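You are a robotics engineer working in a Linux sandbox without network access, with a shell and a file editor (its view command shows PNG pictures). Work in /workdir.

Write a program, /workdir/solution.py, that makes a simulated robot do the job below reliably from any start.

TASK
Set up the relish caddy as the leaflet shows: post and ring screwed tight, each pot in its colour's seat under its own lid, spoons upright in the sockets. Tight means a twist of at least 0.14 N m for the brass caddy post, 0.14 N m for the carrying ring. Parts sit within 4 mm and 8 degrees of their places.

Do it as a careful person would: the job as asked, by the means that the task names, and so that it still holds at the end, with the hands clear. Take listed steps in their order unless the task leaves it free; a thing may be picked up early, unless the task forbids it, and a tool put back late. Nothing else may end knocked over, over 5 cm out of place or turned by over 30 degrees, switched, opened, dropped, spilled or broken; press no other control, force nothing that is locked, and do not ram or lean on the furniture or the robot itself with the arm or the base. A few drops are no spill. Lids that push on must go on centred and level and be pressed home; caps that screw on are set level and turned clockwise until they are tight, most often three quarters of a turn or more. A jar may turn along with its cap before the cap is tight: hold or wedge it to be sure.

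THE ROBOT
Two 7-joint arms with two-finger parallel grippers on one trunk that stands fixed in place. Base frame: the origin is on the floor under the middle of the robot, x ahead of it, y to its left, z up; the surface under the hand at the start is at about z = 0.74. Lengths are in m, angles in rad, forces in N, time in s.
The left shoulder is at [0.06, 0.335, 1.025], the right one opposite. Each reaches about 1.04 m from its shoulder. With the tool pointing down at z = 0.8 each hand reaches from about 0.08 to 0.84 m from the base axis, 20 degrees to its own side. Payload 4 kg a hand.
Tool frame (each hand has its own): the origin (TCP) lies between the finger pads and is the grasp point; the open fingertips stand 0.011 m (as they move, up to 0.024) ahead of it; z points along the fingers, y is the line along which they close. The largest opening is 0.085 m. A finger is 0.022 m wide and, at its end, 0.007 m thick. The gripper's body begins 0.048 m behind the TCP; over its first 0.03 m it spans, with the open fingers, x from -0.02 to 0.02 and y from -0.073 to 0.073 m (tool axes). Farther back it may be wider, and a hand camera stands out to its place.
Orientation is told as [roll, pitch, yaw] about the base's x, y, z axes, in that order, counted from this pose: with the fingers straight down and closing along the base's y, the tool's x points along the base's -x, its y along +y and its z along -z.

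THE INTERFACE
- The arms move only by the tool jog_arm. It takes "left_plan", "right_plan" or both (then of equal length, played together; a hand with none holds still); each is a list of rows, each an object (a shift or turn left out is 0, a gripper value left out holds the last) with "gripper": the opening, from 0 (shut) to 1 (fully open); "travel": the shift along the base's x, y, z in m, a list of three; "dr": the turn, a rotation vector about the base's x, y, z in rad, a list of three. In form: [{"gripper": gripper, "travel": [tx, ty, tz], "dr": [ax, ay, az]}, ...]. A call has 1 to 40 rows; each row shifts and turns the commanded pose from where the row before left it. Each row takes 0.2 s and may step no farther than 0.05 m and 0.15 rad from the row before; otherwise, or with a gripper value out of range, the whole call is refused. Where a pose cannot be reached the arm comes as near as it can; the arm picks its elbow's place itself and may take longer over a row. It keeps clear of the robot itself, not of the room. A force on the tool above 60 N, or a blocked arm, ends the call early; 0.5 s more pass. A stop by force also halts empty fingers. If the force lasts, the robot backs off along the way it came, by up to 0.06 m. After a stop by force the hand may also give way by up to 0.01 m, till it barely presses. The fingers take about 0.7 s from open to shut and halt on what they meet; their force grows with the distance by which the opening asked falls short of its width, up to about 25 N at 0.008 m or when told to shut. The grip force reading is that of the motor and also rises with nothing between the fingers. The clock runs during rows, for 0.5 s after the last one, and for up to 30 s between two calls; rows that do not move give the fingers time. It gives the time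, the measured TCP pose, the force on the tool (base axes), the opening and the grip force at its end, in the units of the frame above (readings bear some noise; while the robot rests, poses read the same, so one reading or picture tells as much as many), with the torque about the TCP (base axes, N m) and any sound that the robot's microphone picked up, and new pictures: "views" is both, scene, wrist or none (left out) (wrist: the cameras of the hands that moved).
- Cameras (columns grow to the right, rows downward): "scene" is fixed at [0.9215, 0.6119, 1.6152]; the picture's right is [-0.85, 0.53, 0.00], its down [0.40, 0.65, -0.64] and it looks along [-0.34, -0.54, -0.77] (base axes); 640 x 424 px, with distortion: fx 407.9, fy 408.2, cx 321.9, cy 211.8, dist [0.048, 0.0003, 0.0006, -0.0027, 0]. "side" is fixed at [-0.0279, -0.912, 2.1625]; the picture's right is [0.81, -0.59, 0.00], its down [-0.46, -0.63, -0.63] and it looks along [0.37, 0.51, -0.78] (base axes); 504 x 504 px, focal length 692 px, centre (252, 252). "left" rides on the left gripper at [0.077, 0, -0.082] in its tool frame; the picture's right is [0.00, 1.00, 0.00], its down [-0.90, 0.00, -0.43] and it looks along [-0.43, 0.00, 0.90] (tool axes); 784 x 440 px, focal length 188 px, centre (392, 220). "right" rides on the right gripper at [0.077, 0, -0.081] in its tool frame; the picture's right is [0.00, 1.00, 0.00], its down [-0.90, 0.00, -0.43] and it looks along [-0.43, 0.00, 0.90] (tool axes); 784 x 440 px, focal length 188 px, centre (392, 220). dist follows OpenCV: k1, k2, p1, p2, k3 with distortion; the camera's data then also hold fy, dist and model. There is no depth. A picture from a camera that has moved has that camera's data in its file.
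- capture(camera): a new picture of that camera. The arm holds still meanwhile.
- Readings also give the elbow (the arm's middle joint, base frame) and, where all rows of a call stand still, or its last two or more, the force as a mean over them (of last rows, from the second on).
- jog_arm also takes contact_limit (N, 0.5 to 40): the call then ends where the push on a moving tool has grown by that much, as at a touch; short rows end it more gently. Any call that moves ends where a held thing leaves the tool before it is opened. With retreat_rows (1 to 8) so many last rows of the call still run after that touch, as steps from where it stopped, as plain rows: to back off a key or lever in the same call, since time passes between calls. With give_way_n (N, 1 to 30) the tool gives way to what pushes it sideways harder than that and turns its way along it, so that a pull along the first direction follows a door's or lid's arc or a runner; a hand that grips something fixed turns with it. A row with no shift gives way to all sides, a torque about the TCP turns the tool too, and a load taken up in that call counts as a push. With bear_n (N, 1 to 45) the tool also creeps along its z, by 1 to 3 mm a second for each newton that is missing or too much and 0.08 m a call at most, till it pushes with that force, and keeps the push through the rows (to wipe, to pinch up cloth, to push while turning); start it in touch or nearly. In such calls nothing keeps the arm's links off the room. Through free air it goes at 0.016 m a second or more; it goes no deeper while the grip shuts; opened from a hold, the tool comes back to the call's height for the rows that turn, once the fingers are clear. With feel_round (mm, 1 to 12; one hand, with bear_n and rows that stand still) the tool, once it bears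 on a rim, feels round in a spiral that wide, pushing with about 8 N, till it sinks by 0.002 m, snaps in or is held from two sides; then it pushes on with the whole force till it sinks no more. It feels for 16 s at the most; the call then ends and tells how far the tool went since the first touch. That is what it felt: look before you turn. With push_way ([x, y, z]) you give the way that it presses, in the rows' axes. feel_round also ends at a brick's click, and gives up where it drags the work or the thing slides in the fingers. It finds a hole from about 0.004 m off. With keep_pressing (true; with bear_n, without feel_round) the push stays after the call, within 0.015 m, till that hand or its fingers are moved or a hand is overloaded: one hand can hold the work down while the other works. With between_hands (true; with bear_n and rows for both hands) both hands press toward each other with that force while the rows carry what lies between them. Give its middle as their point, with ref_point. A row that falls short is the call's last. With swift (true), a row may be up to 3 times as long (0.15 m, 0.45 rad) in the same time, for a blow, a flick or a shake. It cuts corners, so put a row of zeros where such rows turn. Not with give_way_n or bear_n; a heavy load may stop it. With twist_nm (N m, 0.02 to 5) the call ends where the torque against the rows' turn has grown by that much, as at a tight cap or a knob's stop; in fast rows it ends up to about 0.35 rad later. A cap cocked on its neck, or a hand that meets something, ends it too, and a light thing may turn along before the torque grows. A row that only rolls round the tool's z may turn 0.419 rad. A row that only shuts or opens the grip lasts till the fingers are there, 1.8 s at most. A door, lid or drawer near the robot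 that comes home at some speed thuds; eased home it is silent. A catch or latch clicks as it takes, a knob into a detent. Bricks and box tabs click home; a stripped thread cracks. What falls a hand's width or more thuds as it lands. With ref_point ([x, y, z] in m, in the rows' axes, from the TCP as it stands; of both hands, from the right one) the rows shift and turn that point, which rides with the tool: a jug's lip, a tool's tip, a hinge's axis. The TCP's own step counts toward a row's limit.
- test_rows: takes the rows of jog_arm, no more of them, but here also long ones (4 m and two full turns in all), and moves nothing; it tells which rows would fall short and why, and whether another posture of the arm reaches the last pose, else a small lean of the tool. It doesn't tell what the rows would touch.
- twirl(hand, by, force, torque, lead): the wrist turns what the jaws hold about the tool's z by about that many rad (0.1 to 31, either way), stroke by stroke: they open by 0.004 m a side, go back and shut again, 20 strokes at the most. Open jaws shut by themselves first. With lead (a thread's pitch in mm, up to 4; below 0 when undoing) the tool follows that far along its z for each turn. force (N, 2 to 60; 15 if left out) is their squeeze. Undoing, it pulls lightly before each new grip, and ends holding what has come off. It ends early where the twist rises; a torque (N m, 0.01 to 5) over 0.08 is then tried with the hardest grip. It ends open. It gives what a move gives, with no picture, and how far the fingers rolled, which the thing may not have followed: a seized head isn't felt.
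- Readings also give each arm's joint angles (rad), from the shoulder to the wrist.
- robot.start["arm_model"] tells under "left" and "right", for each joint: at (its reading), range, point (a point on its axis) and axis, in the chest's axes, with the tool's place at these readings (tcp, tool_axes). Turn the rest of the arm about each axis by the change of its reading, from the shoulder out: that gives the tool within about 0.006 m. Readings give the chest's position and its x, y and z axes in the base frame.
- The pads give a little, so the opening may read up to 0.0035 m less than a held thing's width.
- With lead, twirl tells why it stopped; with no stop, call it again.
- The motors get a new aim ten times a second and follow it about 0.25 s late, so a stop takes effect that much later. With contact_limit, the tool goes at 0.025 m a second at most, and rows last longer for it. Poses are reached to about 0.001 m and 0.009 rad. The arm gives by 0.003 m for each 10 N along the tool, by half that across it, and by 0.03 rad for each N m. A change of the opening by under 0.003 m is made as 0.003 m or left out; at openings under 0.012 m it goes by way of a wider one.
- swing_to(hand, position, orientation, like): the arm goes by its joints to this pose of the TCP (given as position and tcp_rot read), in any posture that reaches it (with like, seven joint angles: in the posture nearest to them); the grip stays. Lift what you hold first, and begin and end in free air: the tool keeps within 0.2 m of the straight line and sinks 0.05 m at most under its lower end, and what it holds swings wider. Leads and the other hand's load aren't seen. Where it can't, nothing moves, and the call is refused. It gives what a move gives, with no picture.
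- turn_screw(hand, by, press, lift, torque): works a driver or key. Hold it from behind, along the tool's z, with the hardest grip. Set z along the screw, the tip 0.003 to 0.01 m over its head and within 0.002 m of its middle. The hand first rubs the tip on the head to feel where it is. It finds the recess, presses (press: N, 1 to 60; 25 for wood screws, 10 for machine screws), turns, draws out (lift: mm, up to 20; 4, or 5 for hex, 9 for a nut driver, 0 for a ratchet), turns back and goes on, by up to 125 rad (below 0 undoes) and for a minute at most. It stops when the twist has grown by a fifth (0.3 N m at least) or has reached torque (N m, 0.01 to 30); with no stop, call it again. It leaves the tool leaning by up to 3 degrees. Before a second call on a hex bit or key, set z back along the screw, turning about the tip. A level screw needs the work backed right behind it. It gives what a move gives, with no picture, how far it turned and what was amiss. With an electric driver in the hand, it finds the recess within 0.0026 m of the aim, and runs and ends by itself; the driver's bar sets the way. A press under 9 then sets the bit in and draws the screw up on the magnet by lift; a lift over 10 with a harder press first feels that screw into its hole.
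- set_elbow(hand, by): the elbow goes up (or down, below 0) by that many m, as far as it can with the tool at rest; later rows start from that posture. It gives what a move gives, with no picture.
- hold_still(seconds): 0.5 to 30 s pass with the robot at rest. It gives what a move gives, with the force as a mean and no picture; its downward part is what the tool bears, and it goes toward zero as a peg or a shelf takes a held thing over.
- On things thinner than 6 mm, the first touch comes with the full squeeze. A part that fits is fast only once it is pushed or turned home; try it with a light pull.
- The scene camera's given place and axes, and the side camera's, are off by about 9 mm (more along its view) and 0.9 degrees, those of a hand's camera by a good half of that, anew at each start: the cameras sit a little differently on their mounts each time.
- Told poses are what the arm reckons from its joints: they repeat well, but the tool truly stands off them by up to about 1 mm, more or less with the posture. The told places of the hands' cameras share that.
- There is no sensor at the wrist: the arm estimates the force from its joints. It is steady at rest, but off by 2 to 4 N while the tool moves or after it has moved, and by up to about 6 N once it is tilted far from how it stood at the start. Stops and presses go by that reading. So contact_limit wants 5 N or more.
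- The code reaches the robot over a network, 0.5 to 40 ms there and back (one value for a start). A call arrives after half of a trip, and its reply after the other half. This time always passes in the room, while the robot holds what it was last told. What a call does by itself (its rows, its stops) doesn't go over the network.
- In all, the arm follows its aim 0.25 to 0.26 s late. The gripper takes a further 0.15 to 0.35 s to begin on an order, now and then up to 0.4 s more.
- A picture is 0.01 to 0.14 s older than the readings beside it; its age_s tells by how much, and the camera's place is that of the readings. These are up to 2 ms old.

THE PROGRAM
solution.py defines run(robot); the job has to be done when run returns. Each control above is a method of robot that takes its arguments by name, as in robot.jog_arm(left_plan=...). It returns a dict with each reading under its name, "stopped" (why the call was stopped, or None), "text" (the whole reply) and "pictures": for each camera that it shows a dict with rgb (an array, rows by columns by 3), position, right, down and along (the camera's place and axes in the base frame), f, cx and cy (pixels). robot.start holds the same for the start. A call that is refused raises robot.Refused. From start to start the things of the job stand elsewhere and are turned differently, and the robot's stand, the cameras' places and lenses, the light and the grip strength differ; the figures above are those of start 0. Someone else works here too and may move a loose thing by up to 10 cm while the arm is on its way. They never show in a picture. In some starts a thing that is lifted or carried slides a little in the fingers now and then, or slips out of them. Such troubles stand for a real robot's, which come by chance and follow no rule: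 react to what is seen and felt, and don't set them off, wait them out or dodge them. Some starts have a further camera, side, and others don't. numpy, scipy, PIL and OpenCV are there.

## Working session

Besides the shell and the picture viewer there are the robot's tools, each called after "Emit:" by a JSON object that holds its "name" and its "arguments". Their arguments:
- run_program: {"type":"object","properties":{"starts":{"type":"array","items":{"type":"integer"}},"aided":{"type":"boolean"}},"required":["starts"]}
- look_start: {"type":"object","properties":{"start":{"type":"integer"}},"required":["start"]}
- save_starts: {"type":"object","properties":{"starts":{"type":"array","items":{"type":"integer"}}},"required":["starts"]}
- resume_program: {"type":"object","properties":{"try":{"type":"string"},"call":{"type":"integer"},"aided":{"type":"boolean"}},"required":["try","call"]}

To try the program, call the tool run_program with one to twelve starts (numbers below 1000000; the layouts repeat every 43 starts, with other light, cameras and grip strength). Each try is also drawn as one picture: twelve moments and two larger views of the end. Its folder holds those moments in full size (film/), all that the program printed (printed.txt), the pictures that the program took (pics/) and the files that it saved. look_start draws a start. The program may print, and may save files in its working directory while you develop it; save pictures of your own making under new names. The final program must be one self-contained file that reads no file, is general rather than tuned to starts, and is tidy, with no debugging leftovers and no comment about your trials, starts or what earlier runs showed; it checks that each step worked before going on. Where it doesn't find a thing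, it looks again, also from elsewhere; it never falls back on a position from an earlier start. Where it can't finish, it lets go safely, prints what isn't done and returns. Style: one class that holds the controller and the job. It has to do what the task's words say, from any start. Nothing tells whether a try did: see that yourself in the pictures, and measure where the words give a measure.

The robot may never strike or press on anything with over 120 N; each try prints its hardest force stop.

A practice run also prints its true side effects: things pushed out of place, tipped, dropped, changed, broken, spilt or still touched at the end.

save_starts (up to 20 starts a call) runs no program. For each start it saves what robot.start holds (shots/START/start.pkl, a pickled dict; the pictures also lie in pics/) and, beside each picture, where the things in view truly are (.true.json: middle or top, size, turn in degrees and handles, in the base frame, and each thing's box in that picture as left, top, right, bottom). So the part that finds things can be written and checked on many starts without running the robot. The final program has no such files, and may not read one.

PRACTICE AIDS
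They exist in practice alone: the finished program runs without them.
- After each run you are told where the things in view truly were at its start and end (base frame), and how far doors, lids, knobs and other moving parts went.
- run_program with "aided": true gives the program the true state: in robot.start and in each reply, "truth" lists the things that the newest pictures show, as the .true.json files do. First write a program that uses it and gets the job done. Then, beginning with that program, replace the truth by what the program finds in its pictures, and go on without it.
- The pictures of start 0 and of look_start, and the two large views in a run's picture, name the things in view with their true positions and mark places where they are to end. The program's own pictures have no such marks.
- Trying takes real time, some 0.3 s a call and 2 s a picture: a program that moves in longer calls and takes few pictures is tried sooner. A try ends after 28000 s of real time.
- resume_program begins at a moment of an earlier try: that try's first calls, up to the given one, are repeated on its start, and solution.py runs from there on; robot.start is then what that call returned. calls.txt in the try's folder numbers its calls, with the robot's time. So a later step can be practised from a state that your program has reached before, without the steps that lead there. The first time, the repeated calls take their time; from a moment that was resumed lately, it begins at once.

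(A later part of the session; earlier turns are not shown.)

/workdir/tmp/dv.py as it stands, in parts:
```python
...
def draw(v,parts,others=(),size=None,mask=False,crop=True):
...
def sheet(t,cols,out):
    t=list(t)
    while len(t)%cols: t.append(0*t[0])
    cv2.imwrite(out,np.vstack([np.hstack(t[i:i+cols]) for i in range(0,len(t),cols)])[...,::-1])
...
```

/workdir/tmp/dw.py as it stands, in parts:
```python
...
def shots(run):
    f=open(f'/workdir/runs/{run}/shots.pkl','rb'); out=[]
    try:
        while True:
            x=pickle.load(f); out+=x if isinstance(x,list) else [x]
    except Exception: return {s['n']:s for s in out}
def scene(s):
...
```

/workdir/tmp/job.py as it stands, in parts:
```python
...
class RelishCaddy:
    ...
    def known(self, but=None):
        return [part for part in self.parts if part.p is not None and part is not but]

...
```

```bash
cd /workdir; sed -n 420,710p tmp/job.py
```

```text
            self.travel(hand, planned + hover, R, sort.width + sort.play)
            view = self.look(hand)
            if not self.track([view], part):
                self.find_again(hand, part, view)
                continue
            self.check_neighbours(view, part)
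            p, R = grasp_pose(part, *self.choose_grasp(part))
            if np.linalg.norm(p - planned) > 0.01 or abs(yaw_of(hand, R) - yaw) > 8:
                continue
            self.move(hand, p + hover - 0.01 * UP, R)
            if self.move(hand, p, R, 0.005, contact_limit=9) and self.seen_in_place(part, self.look(hand), 0.006):
                self.grip(hand, 0)
                if self.holding(hand, part):
                    p, R = self.pose(hand)
                    self.load[hand] = Record(part=part, p=(part.p - p) @ R * [1, 0, 1], R=R.T @ part.R)
                    return
                self.grip(hand, sort.width + sort.play)
            self.shift(hand, hover, step=0.015)
        raise RuntimeError(f'could not take hold of the {part.name}')

    def release(self, hand):
        """Opens the fingers and draws them back along their own line."""
        sort = self.load[hand].part.kind
        self.load[hand] = None
        self.grip(hand, sort.width + sort.play)
        self.shift(hand, -self.aim[hand][1][:, 2] * (sort.top - sort.spot + sort.depth + 0.015), step=0.015)

    def carrying_pose(self, hand, base, yaw):
        """The tool's pose at which the held part stands upright with its base at the given point."""
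        load = self.load[hand]
        R = self.aim[hand][1]
        R = righting(R @ load.R[:, 2]) @ R
        R = spin(yaw - yaw_of(hand, R)) @ R
        return base - R @ load.p, R

    def place_of(self, part):
        """Where the base of a part belongs, by the latest measure of what carries it."""
        if part.kind is LID:
            p = self.pots[[lid.name for lid in self.lids].index(part.name)].p
        elif part.kind in (POT, SPOON):
            p = self.turntable.p + self.turntable.R @ part.berth
        else:
            p = (self.foot if part is self.turntable else self.turntable if part is self.post else self.post).p
        return at_height(p, TABLE + part.kind.seat)

    def measure_place(self, part, views):
        """Measures what the part is to go on. Tells whether it was seen."""
        base = self.foot if part is self.turntable else self.turntable
        if not self.track(views, base) and not self.seek(views, base, base.p[:2], (0.12, 0.12)):
            return False
        if part is self.ring:
            return self.track(views, self.post, 0.002)
        if part.kind is LID:
            return self.track(views, self.pots[[lid.name for lid in self.lids].index(part.name)], 0.002)
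        return True

    def set_in(self, part, yaw):
        """Lines the held part up over its place and lowers it. Tells whether it went all the way in."""
        sort, hand = part.kind, part.kind.hand
        for nudge in NUDGES:
            planned, R = self.carrying_pose(hand, self.place_of(part) + (sort.lead + 0.024) * UP, yaw)
            self.travel(hand, planned, R)
            if not self.holding(hand, part):
                return False
            views = [self.look_across(hand, self.place_of(part) + (0.024 + sort.top / 2) * UP), self.look(hand)]
            self.measure_load(hand, views)
            seen = self.measure_place(part, views)
            mouth = self.place_of(part) + (sort.lead + 0.004) * UP + spin(yaw) @ [*nudge, 0] * 1e-3
            p, R = self.carrying_pose(hand, mouth, yaw)
            if not seen or np.linalg.norm((p - planned)[:2]) > 0.012:
                continue
            if self.move(hand, p, R, 0.005, contact_limit=7):
                for _ in range(3):
                    error = (mouth - part.p) * [1, 1, 0]
                    if np.linalg.norm(error) < 0.0004:
                        break
                    self.shift(hand, 0.6 * error)
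                self.shift(hand, -(sort.lead + 0.008) * UP, step=0.003, contact_limit=7)
            if self.holding(hand, part) and part.p[2] < TABLE + sort.seat + 0.0025:
                part.p, part.mounted = self.place_of(part), True
                return True
            self.move(hand, at_height(self.aim[hand][0], planned[2]), step=0.01)
        return False

    def install(self, part, yaw):
        """Picks a part and sets it in its place; the hand still holds it afterwards."""
        hand = part.kind.hand
        for _ in range(3):
            self.pick(part)
            if part.kind is SPOON:
                part.shape = spoon_model()
            self.shift(hand, 0.03 * UP, step=0.01)
            seated = self.set_in(part, yaw)
            self.travel(OTHER[hand], *self.side_pose(OTHER[hand], at_height(self.foot.p, 0.88), 0.14))
            if seated:
                return
            if self.holding(hand, part):
                raise RuntimeError(f'the {part.name} does not go into its place')
            self.load[hand] = None
            self.find_again(hand, part, self.look(hand))
        raise RuntimeError(f'the {part.name} keeps slipping from the fingers')

    def confirm(self, part):
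        """Checks by eye, if need be from several places, that a released part stands in its place."""
        hand = part.kind.hand
        for step in ([0, 0, 0], [0, 0.03, 0.01], [0, -0.06, 0.01]):
            if any(step):
                self.travel(hand, self.aim[hand][0] + step, self.aim[hand][1])
            view = self.look(hand)
            self.track([view], self.turntable)
            if self.seen_in_place(part, view, 0.006):
                part.done = True
                return
        raise RuntimeError(f'the {part.name} is not seen in its place')

    def report(self, part, match):
        pass

    # The stand

    def settle_foot(self):
        """Measures the foot from above, and draws it nearer if the ring could not be turned over it."""
        foot = self.foot
        for _ in range(4):
            tilt = 0 if within_reach('left', at_height(foot.p, 0.86), attitude(0)) else 15
            view = self.look_from('left', at_height(foot.p, 0.86), attitude(40, tilt))
            if not self.track([view], foot):
                self.find_again('left', foot, view)
                continue
            goal = foot.p.copy()
            while not within_reach('left', at_height(goal, 0.955), attitude(0)):
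                goal[0] -= 0.002
            if goal[0] == foot.p[0]:
                foot.mounted = foot.done = True
                return
            self.pick(foot)
            self.shift('left', 0.004 * UP)
            self.shift('left', (goal - foot.p) * [1, 1, 0] - [0.004, 0, 0], step=0.005)
            self.shift('left', -0.007 * UP, step=0.002, contact_limit=12)
            foot.p = at_height(foot.p, TABLE)
            self.release('left')
        raise RuntimeError('the foot could not be set within reach')

    def tight(self, part):
        """Tries the thread with the twist asked for. The fingers end open."""
        self.load['left'] = None
        reply = self.robot.twirl(hand='left', by=0.8, force=40, torque=TWIST, lead=1e3 * PITCH)
        self.note('left', reply, True)
        return 'rose to the torque' in reply['text']

    def screw(self, part):
        """Turns the held part down its thread, stroke by stroke, till it is tight."""
        sort, hand = part.kind, 'left'
        (p, R), turned = self.aim[hand], 0.0
        axis = p + R @ self.load[hand].p
        while turned < 360 * (THREAD_TURNS + 3):
            (p, R), yaw = self.aim[hand], yaw_of(hand, self.aim[hand][1])
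            stroke = yaw - 50
            if turned < 360 * THREAD_TURNS - 5:
                stroke = min(stroke, 360 * THREAD_TURNS - turned)
            angles = np.linspace(0, stroke, int(stroke / 8.3) + 2)[1:]
            poses = [(axis + spin(-a) @ (p - axis) - UP * PITCH * a / 360, spin(-a) @ R) for a in angles]
            free = self.follow(hand, poses, twist_nm=0.4)
            turned += yaw - yaw_of(hand, self.aim[hand][1])
            axis[2] = TABLE + sort.seat - PITCH * min(turned / 360, THREAD_TURNS)
            if (turned > 360 * THREAD_TURNS - 5 or not free) and self.tight(part):
                part.p = at_height(axis, TABLE + sort.seat - PITCH * THREAD_TURNS)
                part.R = spin(yaw_of(hand, self.aim[hand][1]))
                self.load[hand] = Record(part=part)
                return
            self.load[hand] = None
            self.grip(hand, 0.056 if sort is RING else 0.038)
            part.p = axis.copy()
            back = 290 - (290 - yaw_of(hand, self.aim[hand][1])) % sort.period if sort.period else 290
            self.move(hand, *grasp_pose(part, back, 0))
            self.grip(hand, 0)
            if not self.holding(hand, part):
                break
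        raise RuntimeError(f'the {part.name} does not get tight')

    def build_stand(self):
        if not self.turntable.done:
            self.settle_foot()
            self.install(self.turntable, 40)
            self.release('left')
            self.confirm(self.turntable)
        for part in self.post, self.ring:
            if not part.done:
                self.install(part, 290)
                self.screw(part)
                self.release('left')
                self.confirm(part)
        self.travel('left', *self.side_pose('left', at_height(self.foot.p, 0.88), 0.14))

    # The load

    def front(self):
        """The heading at which the right hand works best on the turntable."""
        return bearing(self.turntable.p - SHOULDER['right']) - 15

    def facing(self, berth):
        """The heading from a place on the turntable toward its middle."""
        return self.front() + wrap(bearing(-self.turntable.R @ berth) - self.front())

    def cage_pose(self, heading, z):
        R = attitude((heading + self.front()) / 2, 30)
        return at_height(self.turntable.p, z) - SOCKET_RADIUS * way(heading) - R[:, 2] * (reach_of_tips(0.018) - 0.004), R

    def empty_sockets(self):
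        berths = [SOCKET_RADIUS * way(90 * k) for k in range(4)]
        return [berth for berth in berths if not any(s.mounted and np.allclose(s.berth, berth) for s in self.spoons)]

    def watch_turntable(self):
        """Measures the turntable from the front."""
        view = self.look_from('right', at_height(self.turntable.p, 0.885) - 0.075 * way(self.front()), attitude(self.front(), 20))
        if not self.track([view], self.turntable):
            self.find_again('right', self.turntable, view)

    def present(self, berth, heading, tolerance):
        """Turns the turntable, by an empty socket between the fingers, till a place on it faces the heading."""
        hand, low = 'right', TABLE + 0.043
        for _ in range(5):
            needed = wrap(heading - self.facing(berth))
            if abs(needed) < tolerance:
                return
            front = self.front()
            start = min((self.facing(socket) for socket in self.empty_sockets()),
                        key=lambda a: abs(a + np.clip(needed, -100, 100) / 2 - front))
            end = np.clip(start + needed, front - 55, front + 55)
            self.travel(hand, *self.cage_pose(start, low + 0.045), 0.026)
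            if self.move(hand, *self.cage_pose(start, low), 0.005, contact_limit=8):
                self.grip(hand, 0.018)
                self.follow(hand, [self.cage_pose(a, low) for a in np.linspace(start, end, int(abs(end - start) / 6) + 2)[1:]])
                self.grip(hand, 0.026)
                moved = Record(p=self.turntable.p, R=spin(end - start) @ self.turntable.R, score=Record(merit=1.0))
                self.adopt(self.turntable, moved)
            self.shift(hand, -0.06 * self.aim[hand][1][:, 2], step=0.015)
            self.watch_turntable()
        raise RuntimeError('the turntable does not turn as it should')

    def load_caddy(self):
        self.watch_turntable()
        for group in self.pots, self.lids:
            while not all(part.done for part in group):
                part = min((p for p in group if not p.done), key=lambda p: abs(self.facing(p.berth) - self.front() + 10))
                self.present(part.berth, self.front(), 12)
                self.install(part, self.facing(part.berth))
                self.release('right')
                self.confirm(part)
        for spoon in sorted((s for s in self.spoons if not s.done), key=lambda s: s.p[1]):
            heading = self.front() + 45
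            spoon.berth = min(self.empty_sockets(), key=lambda berth: (heading + 20 - self.facing(berth)) % 360)
            self.present(spoon.berth, heading, 10)
            self.install(spoon, self.front() + 20)
            self.release('right')
            self.confirm(spoon)

    def prepare(self):
        """Finds all the parts and calibrates both hand cameras."""
        for hand in SHOULDER:
            self.take_up_posture(hand)
        self.rest('left')
        views = self.get_to_know('right', self.pots + self.lids, self.pots + self.lids, [
            ([0, 0, 0.145], -170, 0), ([0, 0, 0.145], -85, 0), ([0, 0, 0.145], 0, 0),
            ([0.03, 0, 0.12], 25, 30), ([0.11, -0.06, 0.15], 0, 30), ([0.11, 0.06, 0.15], 0, 30)])
        self.find_spoons(views[-2:])
        self.rest('right')
        self.get_to_know('left', self.parts[:4], [self.turntable], [
            ([0, 0, 0.135], 280, 0), ([0, 0, 0.135], 195, 0), ([0, 0, 0.135], 110, 0), ([0.03, -0.08, 0.145], 25, 0)])

    def run(self):
        try:
            self.prepare()
            self.build_stand()
            self.load_caddy()
        except (RuntimeError, self.robot.Refused) as trouble:
            print('Stopped:', trouble)
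            print('Not done:', ', '.join(part.name for part in self.parts if not part.done))
            return
        self.rest('right')
        self.rest('left')
        print('The caddy is set up.')


def run(robot):
    RelishCaddy(robot).run()
```

```bash
cd /workdir; cat tmp/devblock.py tmp/build.py tmp/dig.py tmp/dw.py; ls runs; nproc; free -m
```

```text
# ---- practice-only logging ----
import pickle, time, traceback
TRUE = {'foot': 'caddy foot', 'turntable': 'caddy turntable', 'post': 'brass caddy post', 'ring': 'carrying ring'}
def tname(n): return TRUE.get(n) or ('relish spoon' if 'spoon' in n else n.replace(' pot', ' relish pot').replace(' lid', ' pot lid'))
def r1(v): return '[' + ' '.join('%.1f' % x for x in v) + ']'
class Spy:
    def __init__(s, robot): s.r = robot; s.start = robot.start; s.Refused = robot.Refused; s.n = 0; s.truth = robot.start.get('truth'); s.pic = None; s.hook = None
    def __getattr__(s, k):
        def call(**kw):
            s.n += 1
            out = getattr(s.r, k)(**kw)
            s.live = out.get('truth')
            if k == 'capture': s.truth = out.get('truth'); s.pic = out['pictures'][kw['camera']]
            elif k != 'test_rows':
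                t = ' | '.join(l for l in out['text'].split('\n') if l and not l.startswith(('left_', 'right_', 'chest', 'time_s')) and 'joints allow' not in l and 'changed by as much' not in l)
                if t: print('   |', s.n, k, t[:260])
            return out
        return call
class Dev(RelishCaddy):
    shots = property(lambda s: s.__dict__.setdefault('_f', None) or s.__dict__.update(_f=open('shots.pkl', 'wb')) or s._f)
    def err(s, part):
        T = [t for t in s.robot.truth or [] if t['name'] == tname(part.name) and 'rack' not in part.name]
        if not T or part.p is None: return ''
        c = part.p + part.R[:, 2] * part.kind.top / 2
        t = min(T, key=lambda t: np.linalg.norm(c - t['centre']))
        e = ' err' + r1((c - t['centre']) * 1000)
        tl = np.degrees(np.arccos(min(1, part.R[2, 2])))
        if t['tilt'] or tl > .5: e += ' tilt %.1f/true %s' % (tl, t['tilt'])
        if part.kind.period: e += ' dyaw %.1f' % wrap(bearing(part.R[:, 0]) - t['yaw'], part.kind.period)
        return e
    def say(s, *a): print('%d %.0fs' % (s.robot.n, s.now['time_s']), *a, flush=True)
    def look(s, hand):
        v = super().look(hand); pic = dict(s.robot.pic); pic['rgb'] = cv2.imencode('.png', pic['rgb'])[1]
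        pickle.dump(dict(n=s.robot.n, poses={h: (*s.pose(h), s.opening(h)) for h in SHOULDER}, loads={h: L and (L.part.name, L.p, L.R) for h, L in s.load.items()}, berths=[p.berth for p in s.parts], pic=pic, hand=hand, tcp=v.p, opening=s.opening(hand), mount=dict(vars(s.mounts[hand])), truth=s.robot.truth,
                            parts=[(p.name, p.p, p.R, p.mounted) for p in s.parts]), s.shots); s.shots.flush()
        return v
    def adopt(s, part, match):
        old = part.p; ok = super().adopt(part, match); sc = match.score
        if hasattr(sc, 'edges'):
            d = '' if old is None else ' d%.1f' % (1000 * np.linalg.norm(match.p - old))
            s.say('    ', traceback.extract_stack()[-2].name, part.name, 'ok' if ok else 'NOT', '%.2f/%.2f/%.2f' % (sc.edges, sc.tint, sc.share) + d + s.err(part))
        elif not ok: s.say('     NOTHING', part.name)
        return ok
    def report(s, part, match):
        sc = match.score
        if not hasattr(sc, 'edges'): return s.say('     NOTHING', part.name)
        s.say('     seen', part.name, '%.2f/%.2f/%.2f' % (sc.edges, sc.tint, sc.share), 'd%.1f' % (1000 * np.linalg.norm(match.p - part.p)), s.err(Record(name=part.name, kind=part.kind, p=match.p, R=match.R)))
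    states = {}
    def confirm(s, part):
        super().confirm(part)
        s.states[s.robot.n] = pickle.dumps(([{k: v for k, v in vars(p).items() if k not in ('shape', 'kind')} for p in s.parts], {h: vars(m) for h, m in s.mounts.items()}, s.aim))
    def calibrate(s, hand, parts, views):
        ok = super().calibrate(hand, parts, views); m = s.mounts[hand]
        s.say('calibrate', hand, ok, r1((m.p - MOUNT_PLACE) * 1000), np.round(np.degrees(rotation_vector(m.R @ MOUNT_AXES.T)), 2), s.err(parts[1])); return ok
    def follow(s, hand, poses, opening=None, **lim):
        ok = super().follow(hand, poses, opening, **lim); L = s.load[hand]
        if L and s.robot.live and s.opening(hand) > .002:
            T = [t for t in s.robot.live if t['name'] == tname(L.part.name)]; p, R = s.pose(hand)
            if T:
                t = min(T, key=lambda t: np.linalg.norm(p - t['centre'])); q = (t['centre'] - p) @ R * 1000
                if not hasattr(L, 'q'): L.q = (L.p + L.R[:, 2] * L.part.kind.top / 2) * 1000
                if np.linalg.norm(q - L.q) > 2.5: s.say('  SLID', L.part.name, r1(q - L.q), 'tilt', t['tilt'], 'at', t['centre']); L.q = q
        if 'contact_limit' in lim and (L or not ok) and not (ok and L and L.part.p[2] > TABLE + L.part.kind.seat + .005): s.say('  lower', 'free' if ok else 'stop', L and r1((L.part.p - s.place_of(L.part)) * 1000), 'F', s.now[hand + '_wrist_force'], 'o', s.opening(hand))
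        elif not ok: s.say('  SHORT', hand, r1((poses[-1][0] - s.pose(hand)[0]) * 1000), s.now[hand + '_joint angles'], 'o', s.opening(hand))
        return ok
def _trace(name):
    f = getattr(Dev, name)
    def g(s, *a, **k):
        s.say(name, *[x.name for x in a if hasattr(x, 'name')]); return f(s, *a, **k)
    setattr(Dev, name, g)
for _n in TRACED: _trace(_n)
def run(robot):
    t0 = time.time(); job = Dev(Spy(robot))
    try:
        if STATE:
            parts, mounts, job.aim = pickle.loads(__import__('base64').b64decode(STATE[1])); job.robot.n = STATE[0]
            for p, d in zip(job.parts, parts):
                vars(p).update(d)
                if p.kind is SPOON and p.done: p.shape = spoon_model()
            job.mounts = {h: Record(**m) for h, m in mounts.items()}
            job.prepare = lambda: None
        job.run()
    except Exception: traceback.print_exc(file=__import__('sys').stdout)
    pickle.dump(job.states, open('states.pkl', 'wb')); print('real', round(time.time() - t0), 'cpu', round(time.process_time()), 'MB', __import__('resource').getrusage(0).ru_maxrss // 1000)
import sys
d='/workdir/tmp/'
s=open(d+'vis.py').read().rstrip()+'\n\n\n'+open(d+'job.py').read()
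open(d+'clean.py','w').write(s)
if 'dev' in sys.argv:
    import re
    names=[n for n in 'pick set_in screw find_again present confirm settle_foot recover stand_up put_down inspect'.split() if 'def %s('%n in s]
    state=None
    if len(sys.argv)>2:
        import pickle,base64
        st=pickle.load(open('/workdir/runs/%s/states.pkl'%sys.argv[2],'rb')); n=max(k for k in st if k<=int(sys.argv[3])); print('resume at call',n)
        state=(n,base64.b64encode(st[n]).decode())
    s+='\nSTATE=%r'%(state,)+'\nTRACED=%r'%names+open(d+'devblock.py').read()
open('/workdir/solution.py','w').write(s)
import sys,re,glob
lim=float(sys.argv[2]) if len(sys.argv)>2 else 2.2
for d in sorted(glob.glob('/workdir/runs/%s*'%sys.argv[1])):
    print('==',d.split('/')[-1])
    for l in open(d+'/printed.txt'):
        l=l.rstrip(); show=False
        m=re.search(r'err\[([^\]]*)\]',l)
        if m and max(abs(float(x)) for x in m.group(1).split())>lim and not (' seek ' in l and int(l.split()[0])<25): show=True
        m=re.search(r'lower \w+ \[([^\]]*)\]',l)
        if m and abs(float(m.group(1).split()[2]))>1.6 and 'foot' not in l: show=True
        if re.search(r'NOT|find_again|calibrate|recover|stand_up|put_down|SLID|lower stop None',l) or not re.match(r'\d+ \d+s',l): show=True
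        if 'torque grew' in l: show=False
        if 'SHORT' in l: show=True
        if show: print(re.sub(r' +',' ',l)[:150])
import sys,pickle; sys.path.insert(0,'/workdir/tmp')
from clean import *
from dv import draw,sheet
import dv,clean
for k in('visible_edges','cells'): setattr(dv,k,getattr(clean,k))
class FR: 
    start={'left_position':[0,0,0],'right_position':[0,0,0],'left_tcp_rot':[0,0,0],'right_tcp_rot':[0,0,0]}
TRUE = {'foot': 'caddy foot', 'turntable': 'caddy turntable', 'post': 'brass caddy post', 'ring': 'carrying ring'}
def tname(n): return TRUE.get(n) or ('relish spoon' if 'spoon' in n else n.replace(' pot', ' relish pot').replace(' lid', ' pot lid'))
def shots(run):
    f=open(f'/workdir/runs/{run}/shots.pkl','rb'); out=[]
    try:
        while True:
            x=pickle.load(f); out+=x if isinstance(x,list) else [x]
    except Exception: return {s['n']:s for s in out}
def scene(s):
    job=RelishCaddy(FR); pic=dict(s['pic']); pic['rgb']=cv2.imdecode(pic['rgb'],1)
    v=make_view(pic,s['tcp'],Record(**s['mount'])); blank_out_fingers(v,v.p,v.R,s['opening'],v.mount.margin); v.rgb=pic['rgb'][:356]; v.truth=s['truth']
    for p,(n,q,R,m) in zip(job.parts,s['parts']):
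        p.p,p.R,p.mounted=q,R,m
        if p.kind is SPOON and q is not None and q[2]>0.75: p.shape=spoon_model()
    if job.rack.p is not None: job.rack.shape=rack_model()
    for p,b in zip(job.parts,s.get('berths',())): p.berth=b
    for h,L in s.get('loads',{}).items():
        if L:
            job.load[h]=Record(part=byname(job,L[0]),p=L[1],R=L[2])
            if h!=s['hand']: blank_out_fingers(v,*s['poses'][h],3)
    if 'poses' in s: job.pose=lambda h:s['poses'][h][:2]; job.opening=lambda h:s['poses'][h][2]
    return job,v
def err(v,part,m=None):
    m=m or part; T=[t for t in v.truth if t['name']==tname(part.name)]
    if not T: return None
    c=m.p+m.R[:,2]*part.kind.top/2; t=min(T,key=lambda t:np.linalg.norm(c-t['centre']))
    return np.round(np.r_[(c-t['centre'])*1000,wrap(bearing(m.R[:,0])-t['yaw'],part.kind.period or 360)*bool(part.kind.period)],1)
def byname(job,n): return [p for p in job.parts if p.name==n][0]
004_start0
005_start0
006_start0
007_start0
008_start0
009_start0
010_start0
011_start0
012_start103
012_start118
012_start138
012_start175
012_start49
012_start58
013_start0
014_start1
014_start17
014_start32
014_start6
015_start15
015_start2
015_start20
015_start23
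015_start27
015_start30
015_start35
015_start9
016_start2
016_start20
016_start27
016_start30
016_start35
016_start9
2
               total        used        free      shared  buff/cache   available
Mem:            3984         330        3323          13         555        3653
Swap:              0           0           0
```

View /workdir/start0/pics/000_scene.png

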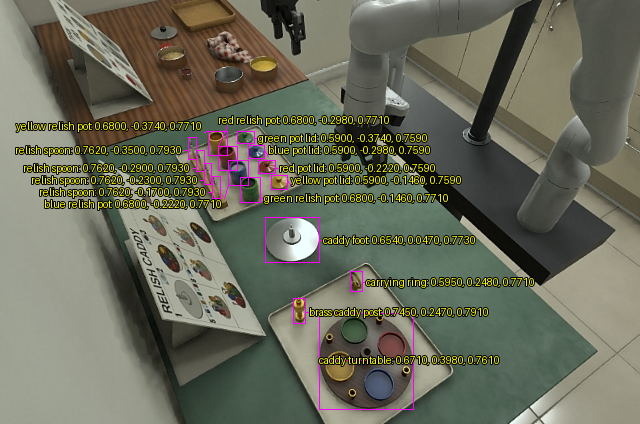

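```bash
cd /workdir; ls runs/016_start2 runs/016_start2/film | head -40; cat runs/016_start2/printed.txt | cut -c1-170 | tail -60; cat tmp/dv.py
```

```text
runs/016_start2:
calls.txt
film
film.png
pics
printed.txt
shots.pkl
solution.py
states.pkl

runs/016_start2/film:
00_0s.png
01_16s.png
02_22s.png
03_46s.png
04_69s.png
05_75s.png
06_88s.png
07_96s.png
08_109s.png
09_122s.png
10_130s.png
11_141s.png
5 8s      seek yellow pot ok 0.71/0.97/1.00 err[-4.9 -2.5 0.5]
5 8s      seek blue pot ok 0.68/0.91/1.00 err[-4.8 -1.6 0.5]
5 8s      seek red pot ok 0.73/0.99/1.00 err[-4.3 -1.6 0.5]
5 8s      seek green pot ok 0.69/0.97/1.00 err[-5.6 -1.7 0.5]
5 8s      seek yellow lid ok 0.74/0.99/1.00 err[-5.5 -2.1 0.0]
5 8s      seek blue lid ok 0.69/0.96/1.00 err[-4.7 -1.9 0.0]
5 8s      seek red lid ok 0.73/0.95/1.00 err[-5.2 -1.8 0.0]
5 8s      seek green lid ok 0.77/0.91/1.00 err[-5.2 -2.7 0.0]
17 29s calibrate right True [-2.5 2.4 -5.8] [-0.08 -0.4   0.06]  err[-0.3 0.8 0.5]
17 29s      seek spoon rack ok 0.56/0.65/1.00
22 51s      seek foot ok 0.70/0.99/1.00 err[-0.8 5.3 0.5]
22 51s      seek turntable ok 0.71/1.00/1.00 err[0.6 5.9 0.5] dyaw 0.1
22 51s      seek post ok 0.59/0.99/1.00 err[-0.3 5.1 0.0]
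22 51s      seek ring ok 0.59/0.93/1.00 err[-0.1 5.6 1.0] dyaw -1.4
30 78s calibrate left True [3.0 -3.8 1.1] [ 0.46 -0.13 -0.22]  err[0.2 -0.3 0.5] dyaw 0.4
30 78s settle_foot
32 82s      track foot ok 0.72/0.99/0.94 d0.2 err[-0.2 -0.2 0.5]
32 82s pick turntable
34 85s      track turntable ok 0.72/0.99/0.92 d0.1 err[0.2 -0.3 0.5] dyaw 0.4
37 88s      seen turntable 0.68/0.99/0.74 d0.5  err[0.4 0.2 0.5] dyaw 0.4
39 91s set_in turntable
43 102s      measure_load turntable ok 0.62/0.99/0.80 d0.7 err[0.0 0.2 -0.4] dyaw -0.1
43 102s      track foot NOT 0.67/0.24/0.32 d1.0 err[-0.2 -0.2 0.5]
47 106s      measure_load turntable ok 0.63/0.99/0.80 d0.3 err[-0.5 -0.2 -0.4] dyaw -0.1
47 106s      track foot NOT 0.67/0.19/0.32 d1.1 err[-0.2 -0.2 0.5]
51 110s      measure_load turntable ok 0.64/0.99/0.79 d0.3 err[-0.7 0.1 0.6] dyaw -0.1
51 110s      track foot NOT 0.73/0.22/0.32 d1.0 err[-0.2 -0.2 0.5]
55 113s      measure_load turntable ok 0.66/0.99/0.79 d0.4 err[-0.7 -0.3 0.6] tilt 0.2/true 1 dyaw -0.1
55 113s      track foot NOT 0.67/0.23/0.32 d0.8 err[-0.2 -0.2 0.5]
59 116s      measure_load turntable ok 0.66/0.99/0.79 d0.1 err[-0.7 -0.3 0.5] tilt 0.2/true 1 dyaw -0.1
59 116s      track foot NOT 0.65/0.22/0.32 d0.7 err[-0.2 -0.2 0.5]
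63 120s      measure_load turntable ok 0.66/0.99/0.79 d0.4 err[-0.6 -0.3 0.3] dyaw -0.1
63 120s      track foot NOT 0.66/0.23/0.32 d1.0 err[-0.2 -0.2 0.5]
67 124s      measure_load turntable ok 0.66/0.99/0.79 d0.0 err[-0.5 -0.3 -0.6] dyaw -0.1
67 124s      track foot NOT 0.70/0.24/0.32 d1.0 err[-0.2 -0.2 0.5]
71 127s      measure_load turntable ok 0.66/0.99/0.79 d0.1 err[-0.6 0.3 0.5] tilt 0.3/true 1 dyaw 0.4
71 127s      track foot NOT 0.66/0.22/0.32 d1.0 err[-0.2 -0.2 0.5]
75 130s      measure_load turntable ok 0.67/0.99/0.79 d0.4 err[-0.0 -0.3 0.2] dyaw -0.1
75 130s      track foot NOT 0.71/0.24/0.32 d1.0 err[-0.2 -0.2 0.5]
79 134s      measure_load turntable ok 0.65/0.99/0.80 d0.3 err[-0.3 0.4 0.3] dyaw -0.1
79 134s      track foot NOT 0.64/0.18/0.32 d0.8 err[-0.2 -0.2 0.5]
83 138s      measure_load turntable ok 0.67/0.99/0.79 d0.5 err[-0.3 -0.5 0.2] tilt 0.3/true 1 dyaw -0.1
83 138s      track foot NOT 0.65/0.24/0.32 d0.8 err[-0.2 -0.2 0.5]
Stopped: the turntable does not go into its place
Not done: turntable, post, ring, yellow pot, blue pot, red pot, green pot, yellow lid, blue lid, red lid, green lid, spoon 1, spoon 2, spoon 3, spoon 4
real 237 cpu 45 MB 264
import sys,pickle,time; sys.path.insert(0,'/workdir/tmp')
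from vis import *
SH={'caddy foot':foot_model(),'caddy turntable':turntable_model(),'brass caddy post':post_model(),'carrying ring':ring_model(),'relish spoon':spoon_model()}
for c in COLOURS: SH[c+' relish pot']=pot_model(c); SH[c+' pot lid']=lid_model(c)
HT={'caddy foot':.067,'caddy turntable':.035,'brass caddy post':.094,'carrying ring':.055,'relish spoon':.098}
def newmount(): return Record(p=MOUNT_PLACE.copy(),R=MOUNT_AXES.copy(),margin=15)
def load(run,mounts=None,mode='tcp'):
    mounts=mounts or {h:newmount() for h in('left','right')}; V=[]
    for p in pickle.load(open(f'/workdir/runs/{run}/shots.pkl','rb')):
        h=p['cam']
        if h not in mounts: V.append(None); continue
        v=make_view(p,np.array(p['read'][h+'_position']),p['read'][h+'_opening'],mounts[h])
        if mode=='cam': v.p=np.array(p['position'])-v.R@MOUNT_PLACE
        v.rgb=p['rgb']; v.tag=p['tag']; v.h=h; v.truth=p['truth']; V.append(v)
    return V,mounts
def tparts(v):
    return [Record(name=t['name'],shape=SH[t['name']],p=np.r_[t['centre'][:2],t['foot_top_z'][0]],R=spin(t['yaw'])) for t in v.truth if t['name'] in SH]
def copy(p): return Record(**vars(p))
def draw(v,parts,others=(),size=None,mask=False,crop=True):
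    U=[visible_edges(v,p,others)[1] for p in parts]; u=np.vstack(U); u=u[~v.blind[cells(v,u)]]
    if crop and len(u):
        c=(u.min(0)+u.max(0))/2; h=(u.max(0)-u.min(0)).max()/2+8; k=size/(2*h); M=np.array([[k,0,size/2-k*c[0]],[0,k,size/2-k*c[1]]]); sz=(size,size)
    else: M=np.array([[1.,0,0],[0,1,0]]); sz=(784,356) if not crop else (size,size)
    im=v.rgb.copy()
    if mask: im[v.blind]=im[v.blind]*0.7+np.array([0,0,70])
    im=cv2.warpAffine(im,M,sz,flags=cv2.INTER_CUBIC); im=(255*(im/255.)**.7).astype(np.uint8)
    for p in u: cv2.circle(im,tuple(np.round((M@[*p,1])*16).astype(int)),18 if crop else 8,(255,0,255),-1,cv2.LINE_AA,4)
    return im
def sheet(t,cols,out):
    t=list(t)
    while len(t)%cols: t.append(0*t[0])
    cv2.imwrite(out,np.vstack([np.hstack(t[i:i+cols]) for i in range(0,len(t),cols)])[...,::-1])
RUNS=['012_start%d'%s for s in(103,118,49,58,138,175)]
def mstr(m): return str(np.round((m.p-MOUNT_PLACE)*1000,1))+str(np.round(np.degrees(Rotation.from_matrix(m.R@MOUNT_AXES.T).as_rotvec()),2))
```

```bash
cd /workdir; cat > tmp/t8.py <<'E'
from dw import *
S=shots('016_start2'); ks=sorted(S); print(ks[:30])
ims=[]
for n in (42,43):
    job,v=scene(S[n]); ims.append(draw(v,[job.turntable,job.foot],job.known(),mask=True,crop=False))
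sheet(ims,1,'/workdir/tmp/a.png')
E
python3 tmp/build.py dev; cd tmp; python3 t8.py
```

```text
[3, 5, 7, 9, 11, 13, 15, 17, 20, 22, 24, 26, 28, 30, 32, 34, 37, 42, 43, 46, 47, 50, 51, 54, 55, 58, 59, 62, 63, 66]
```

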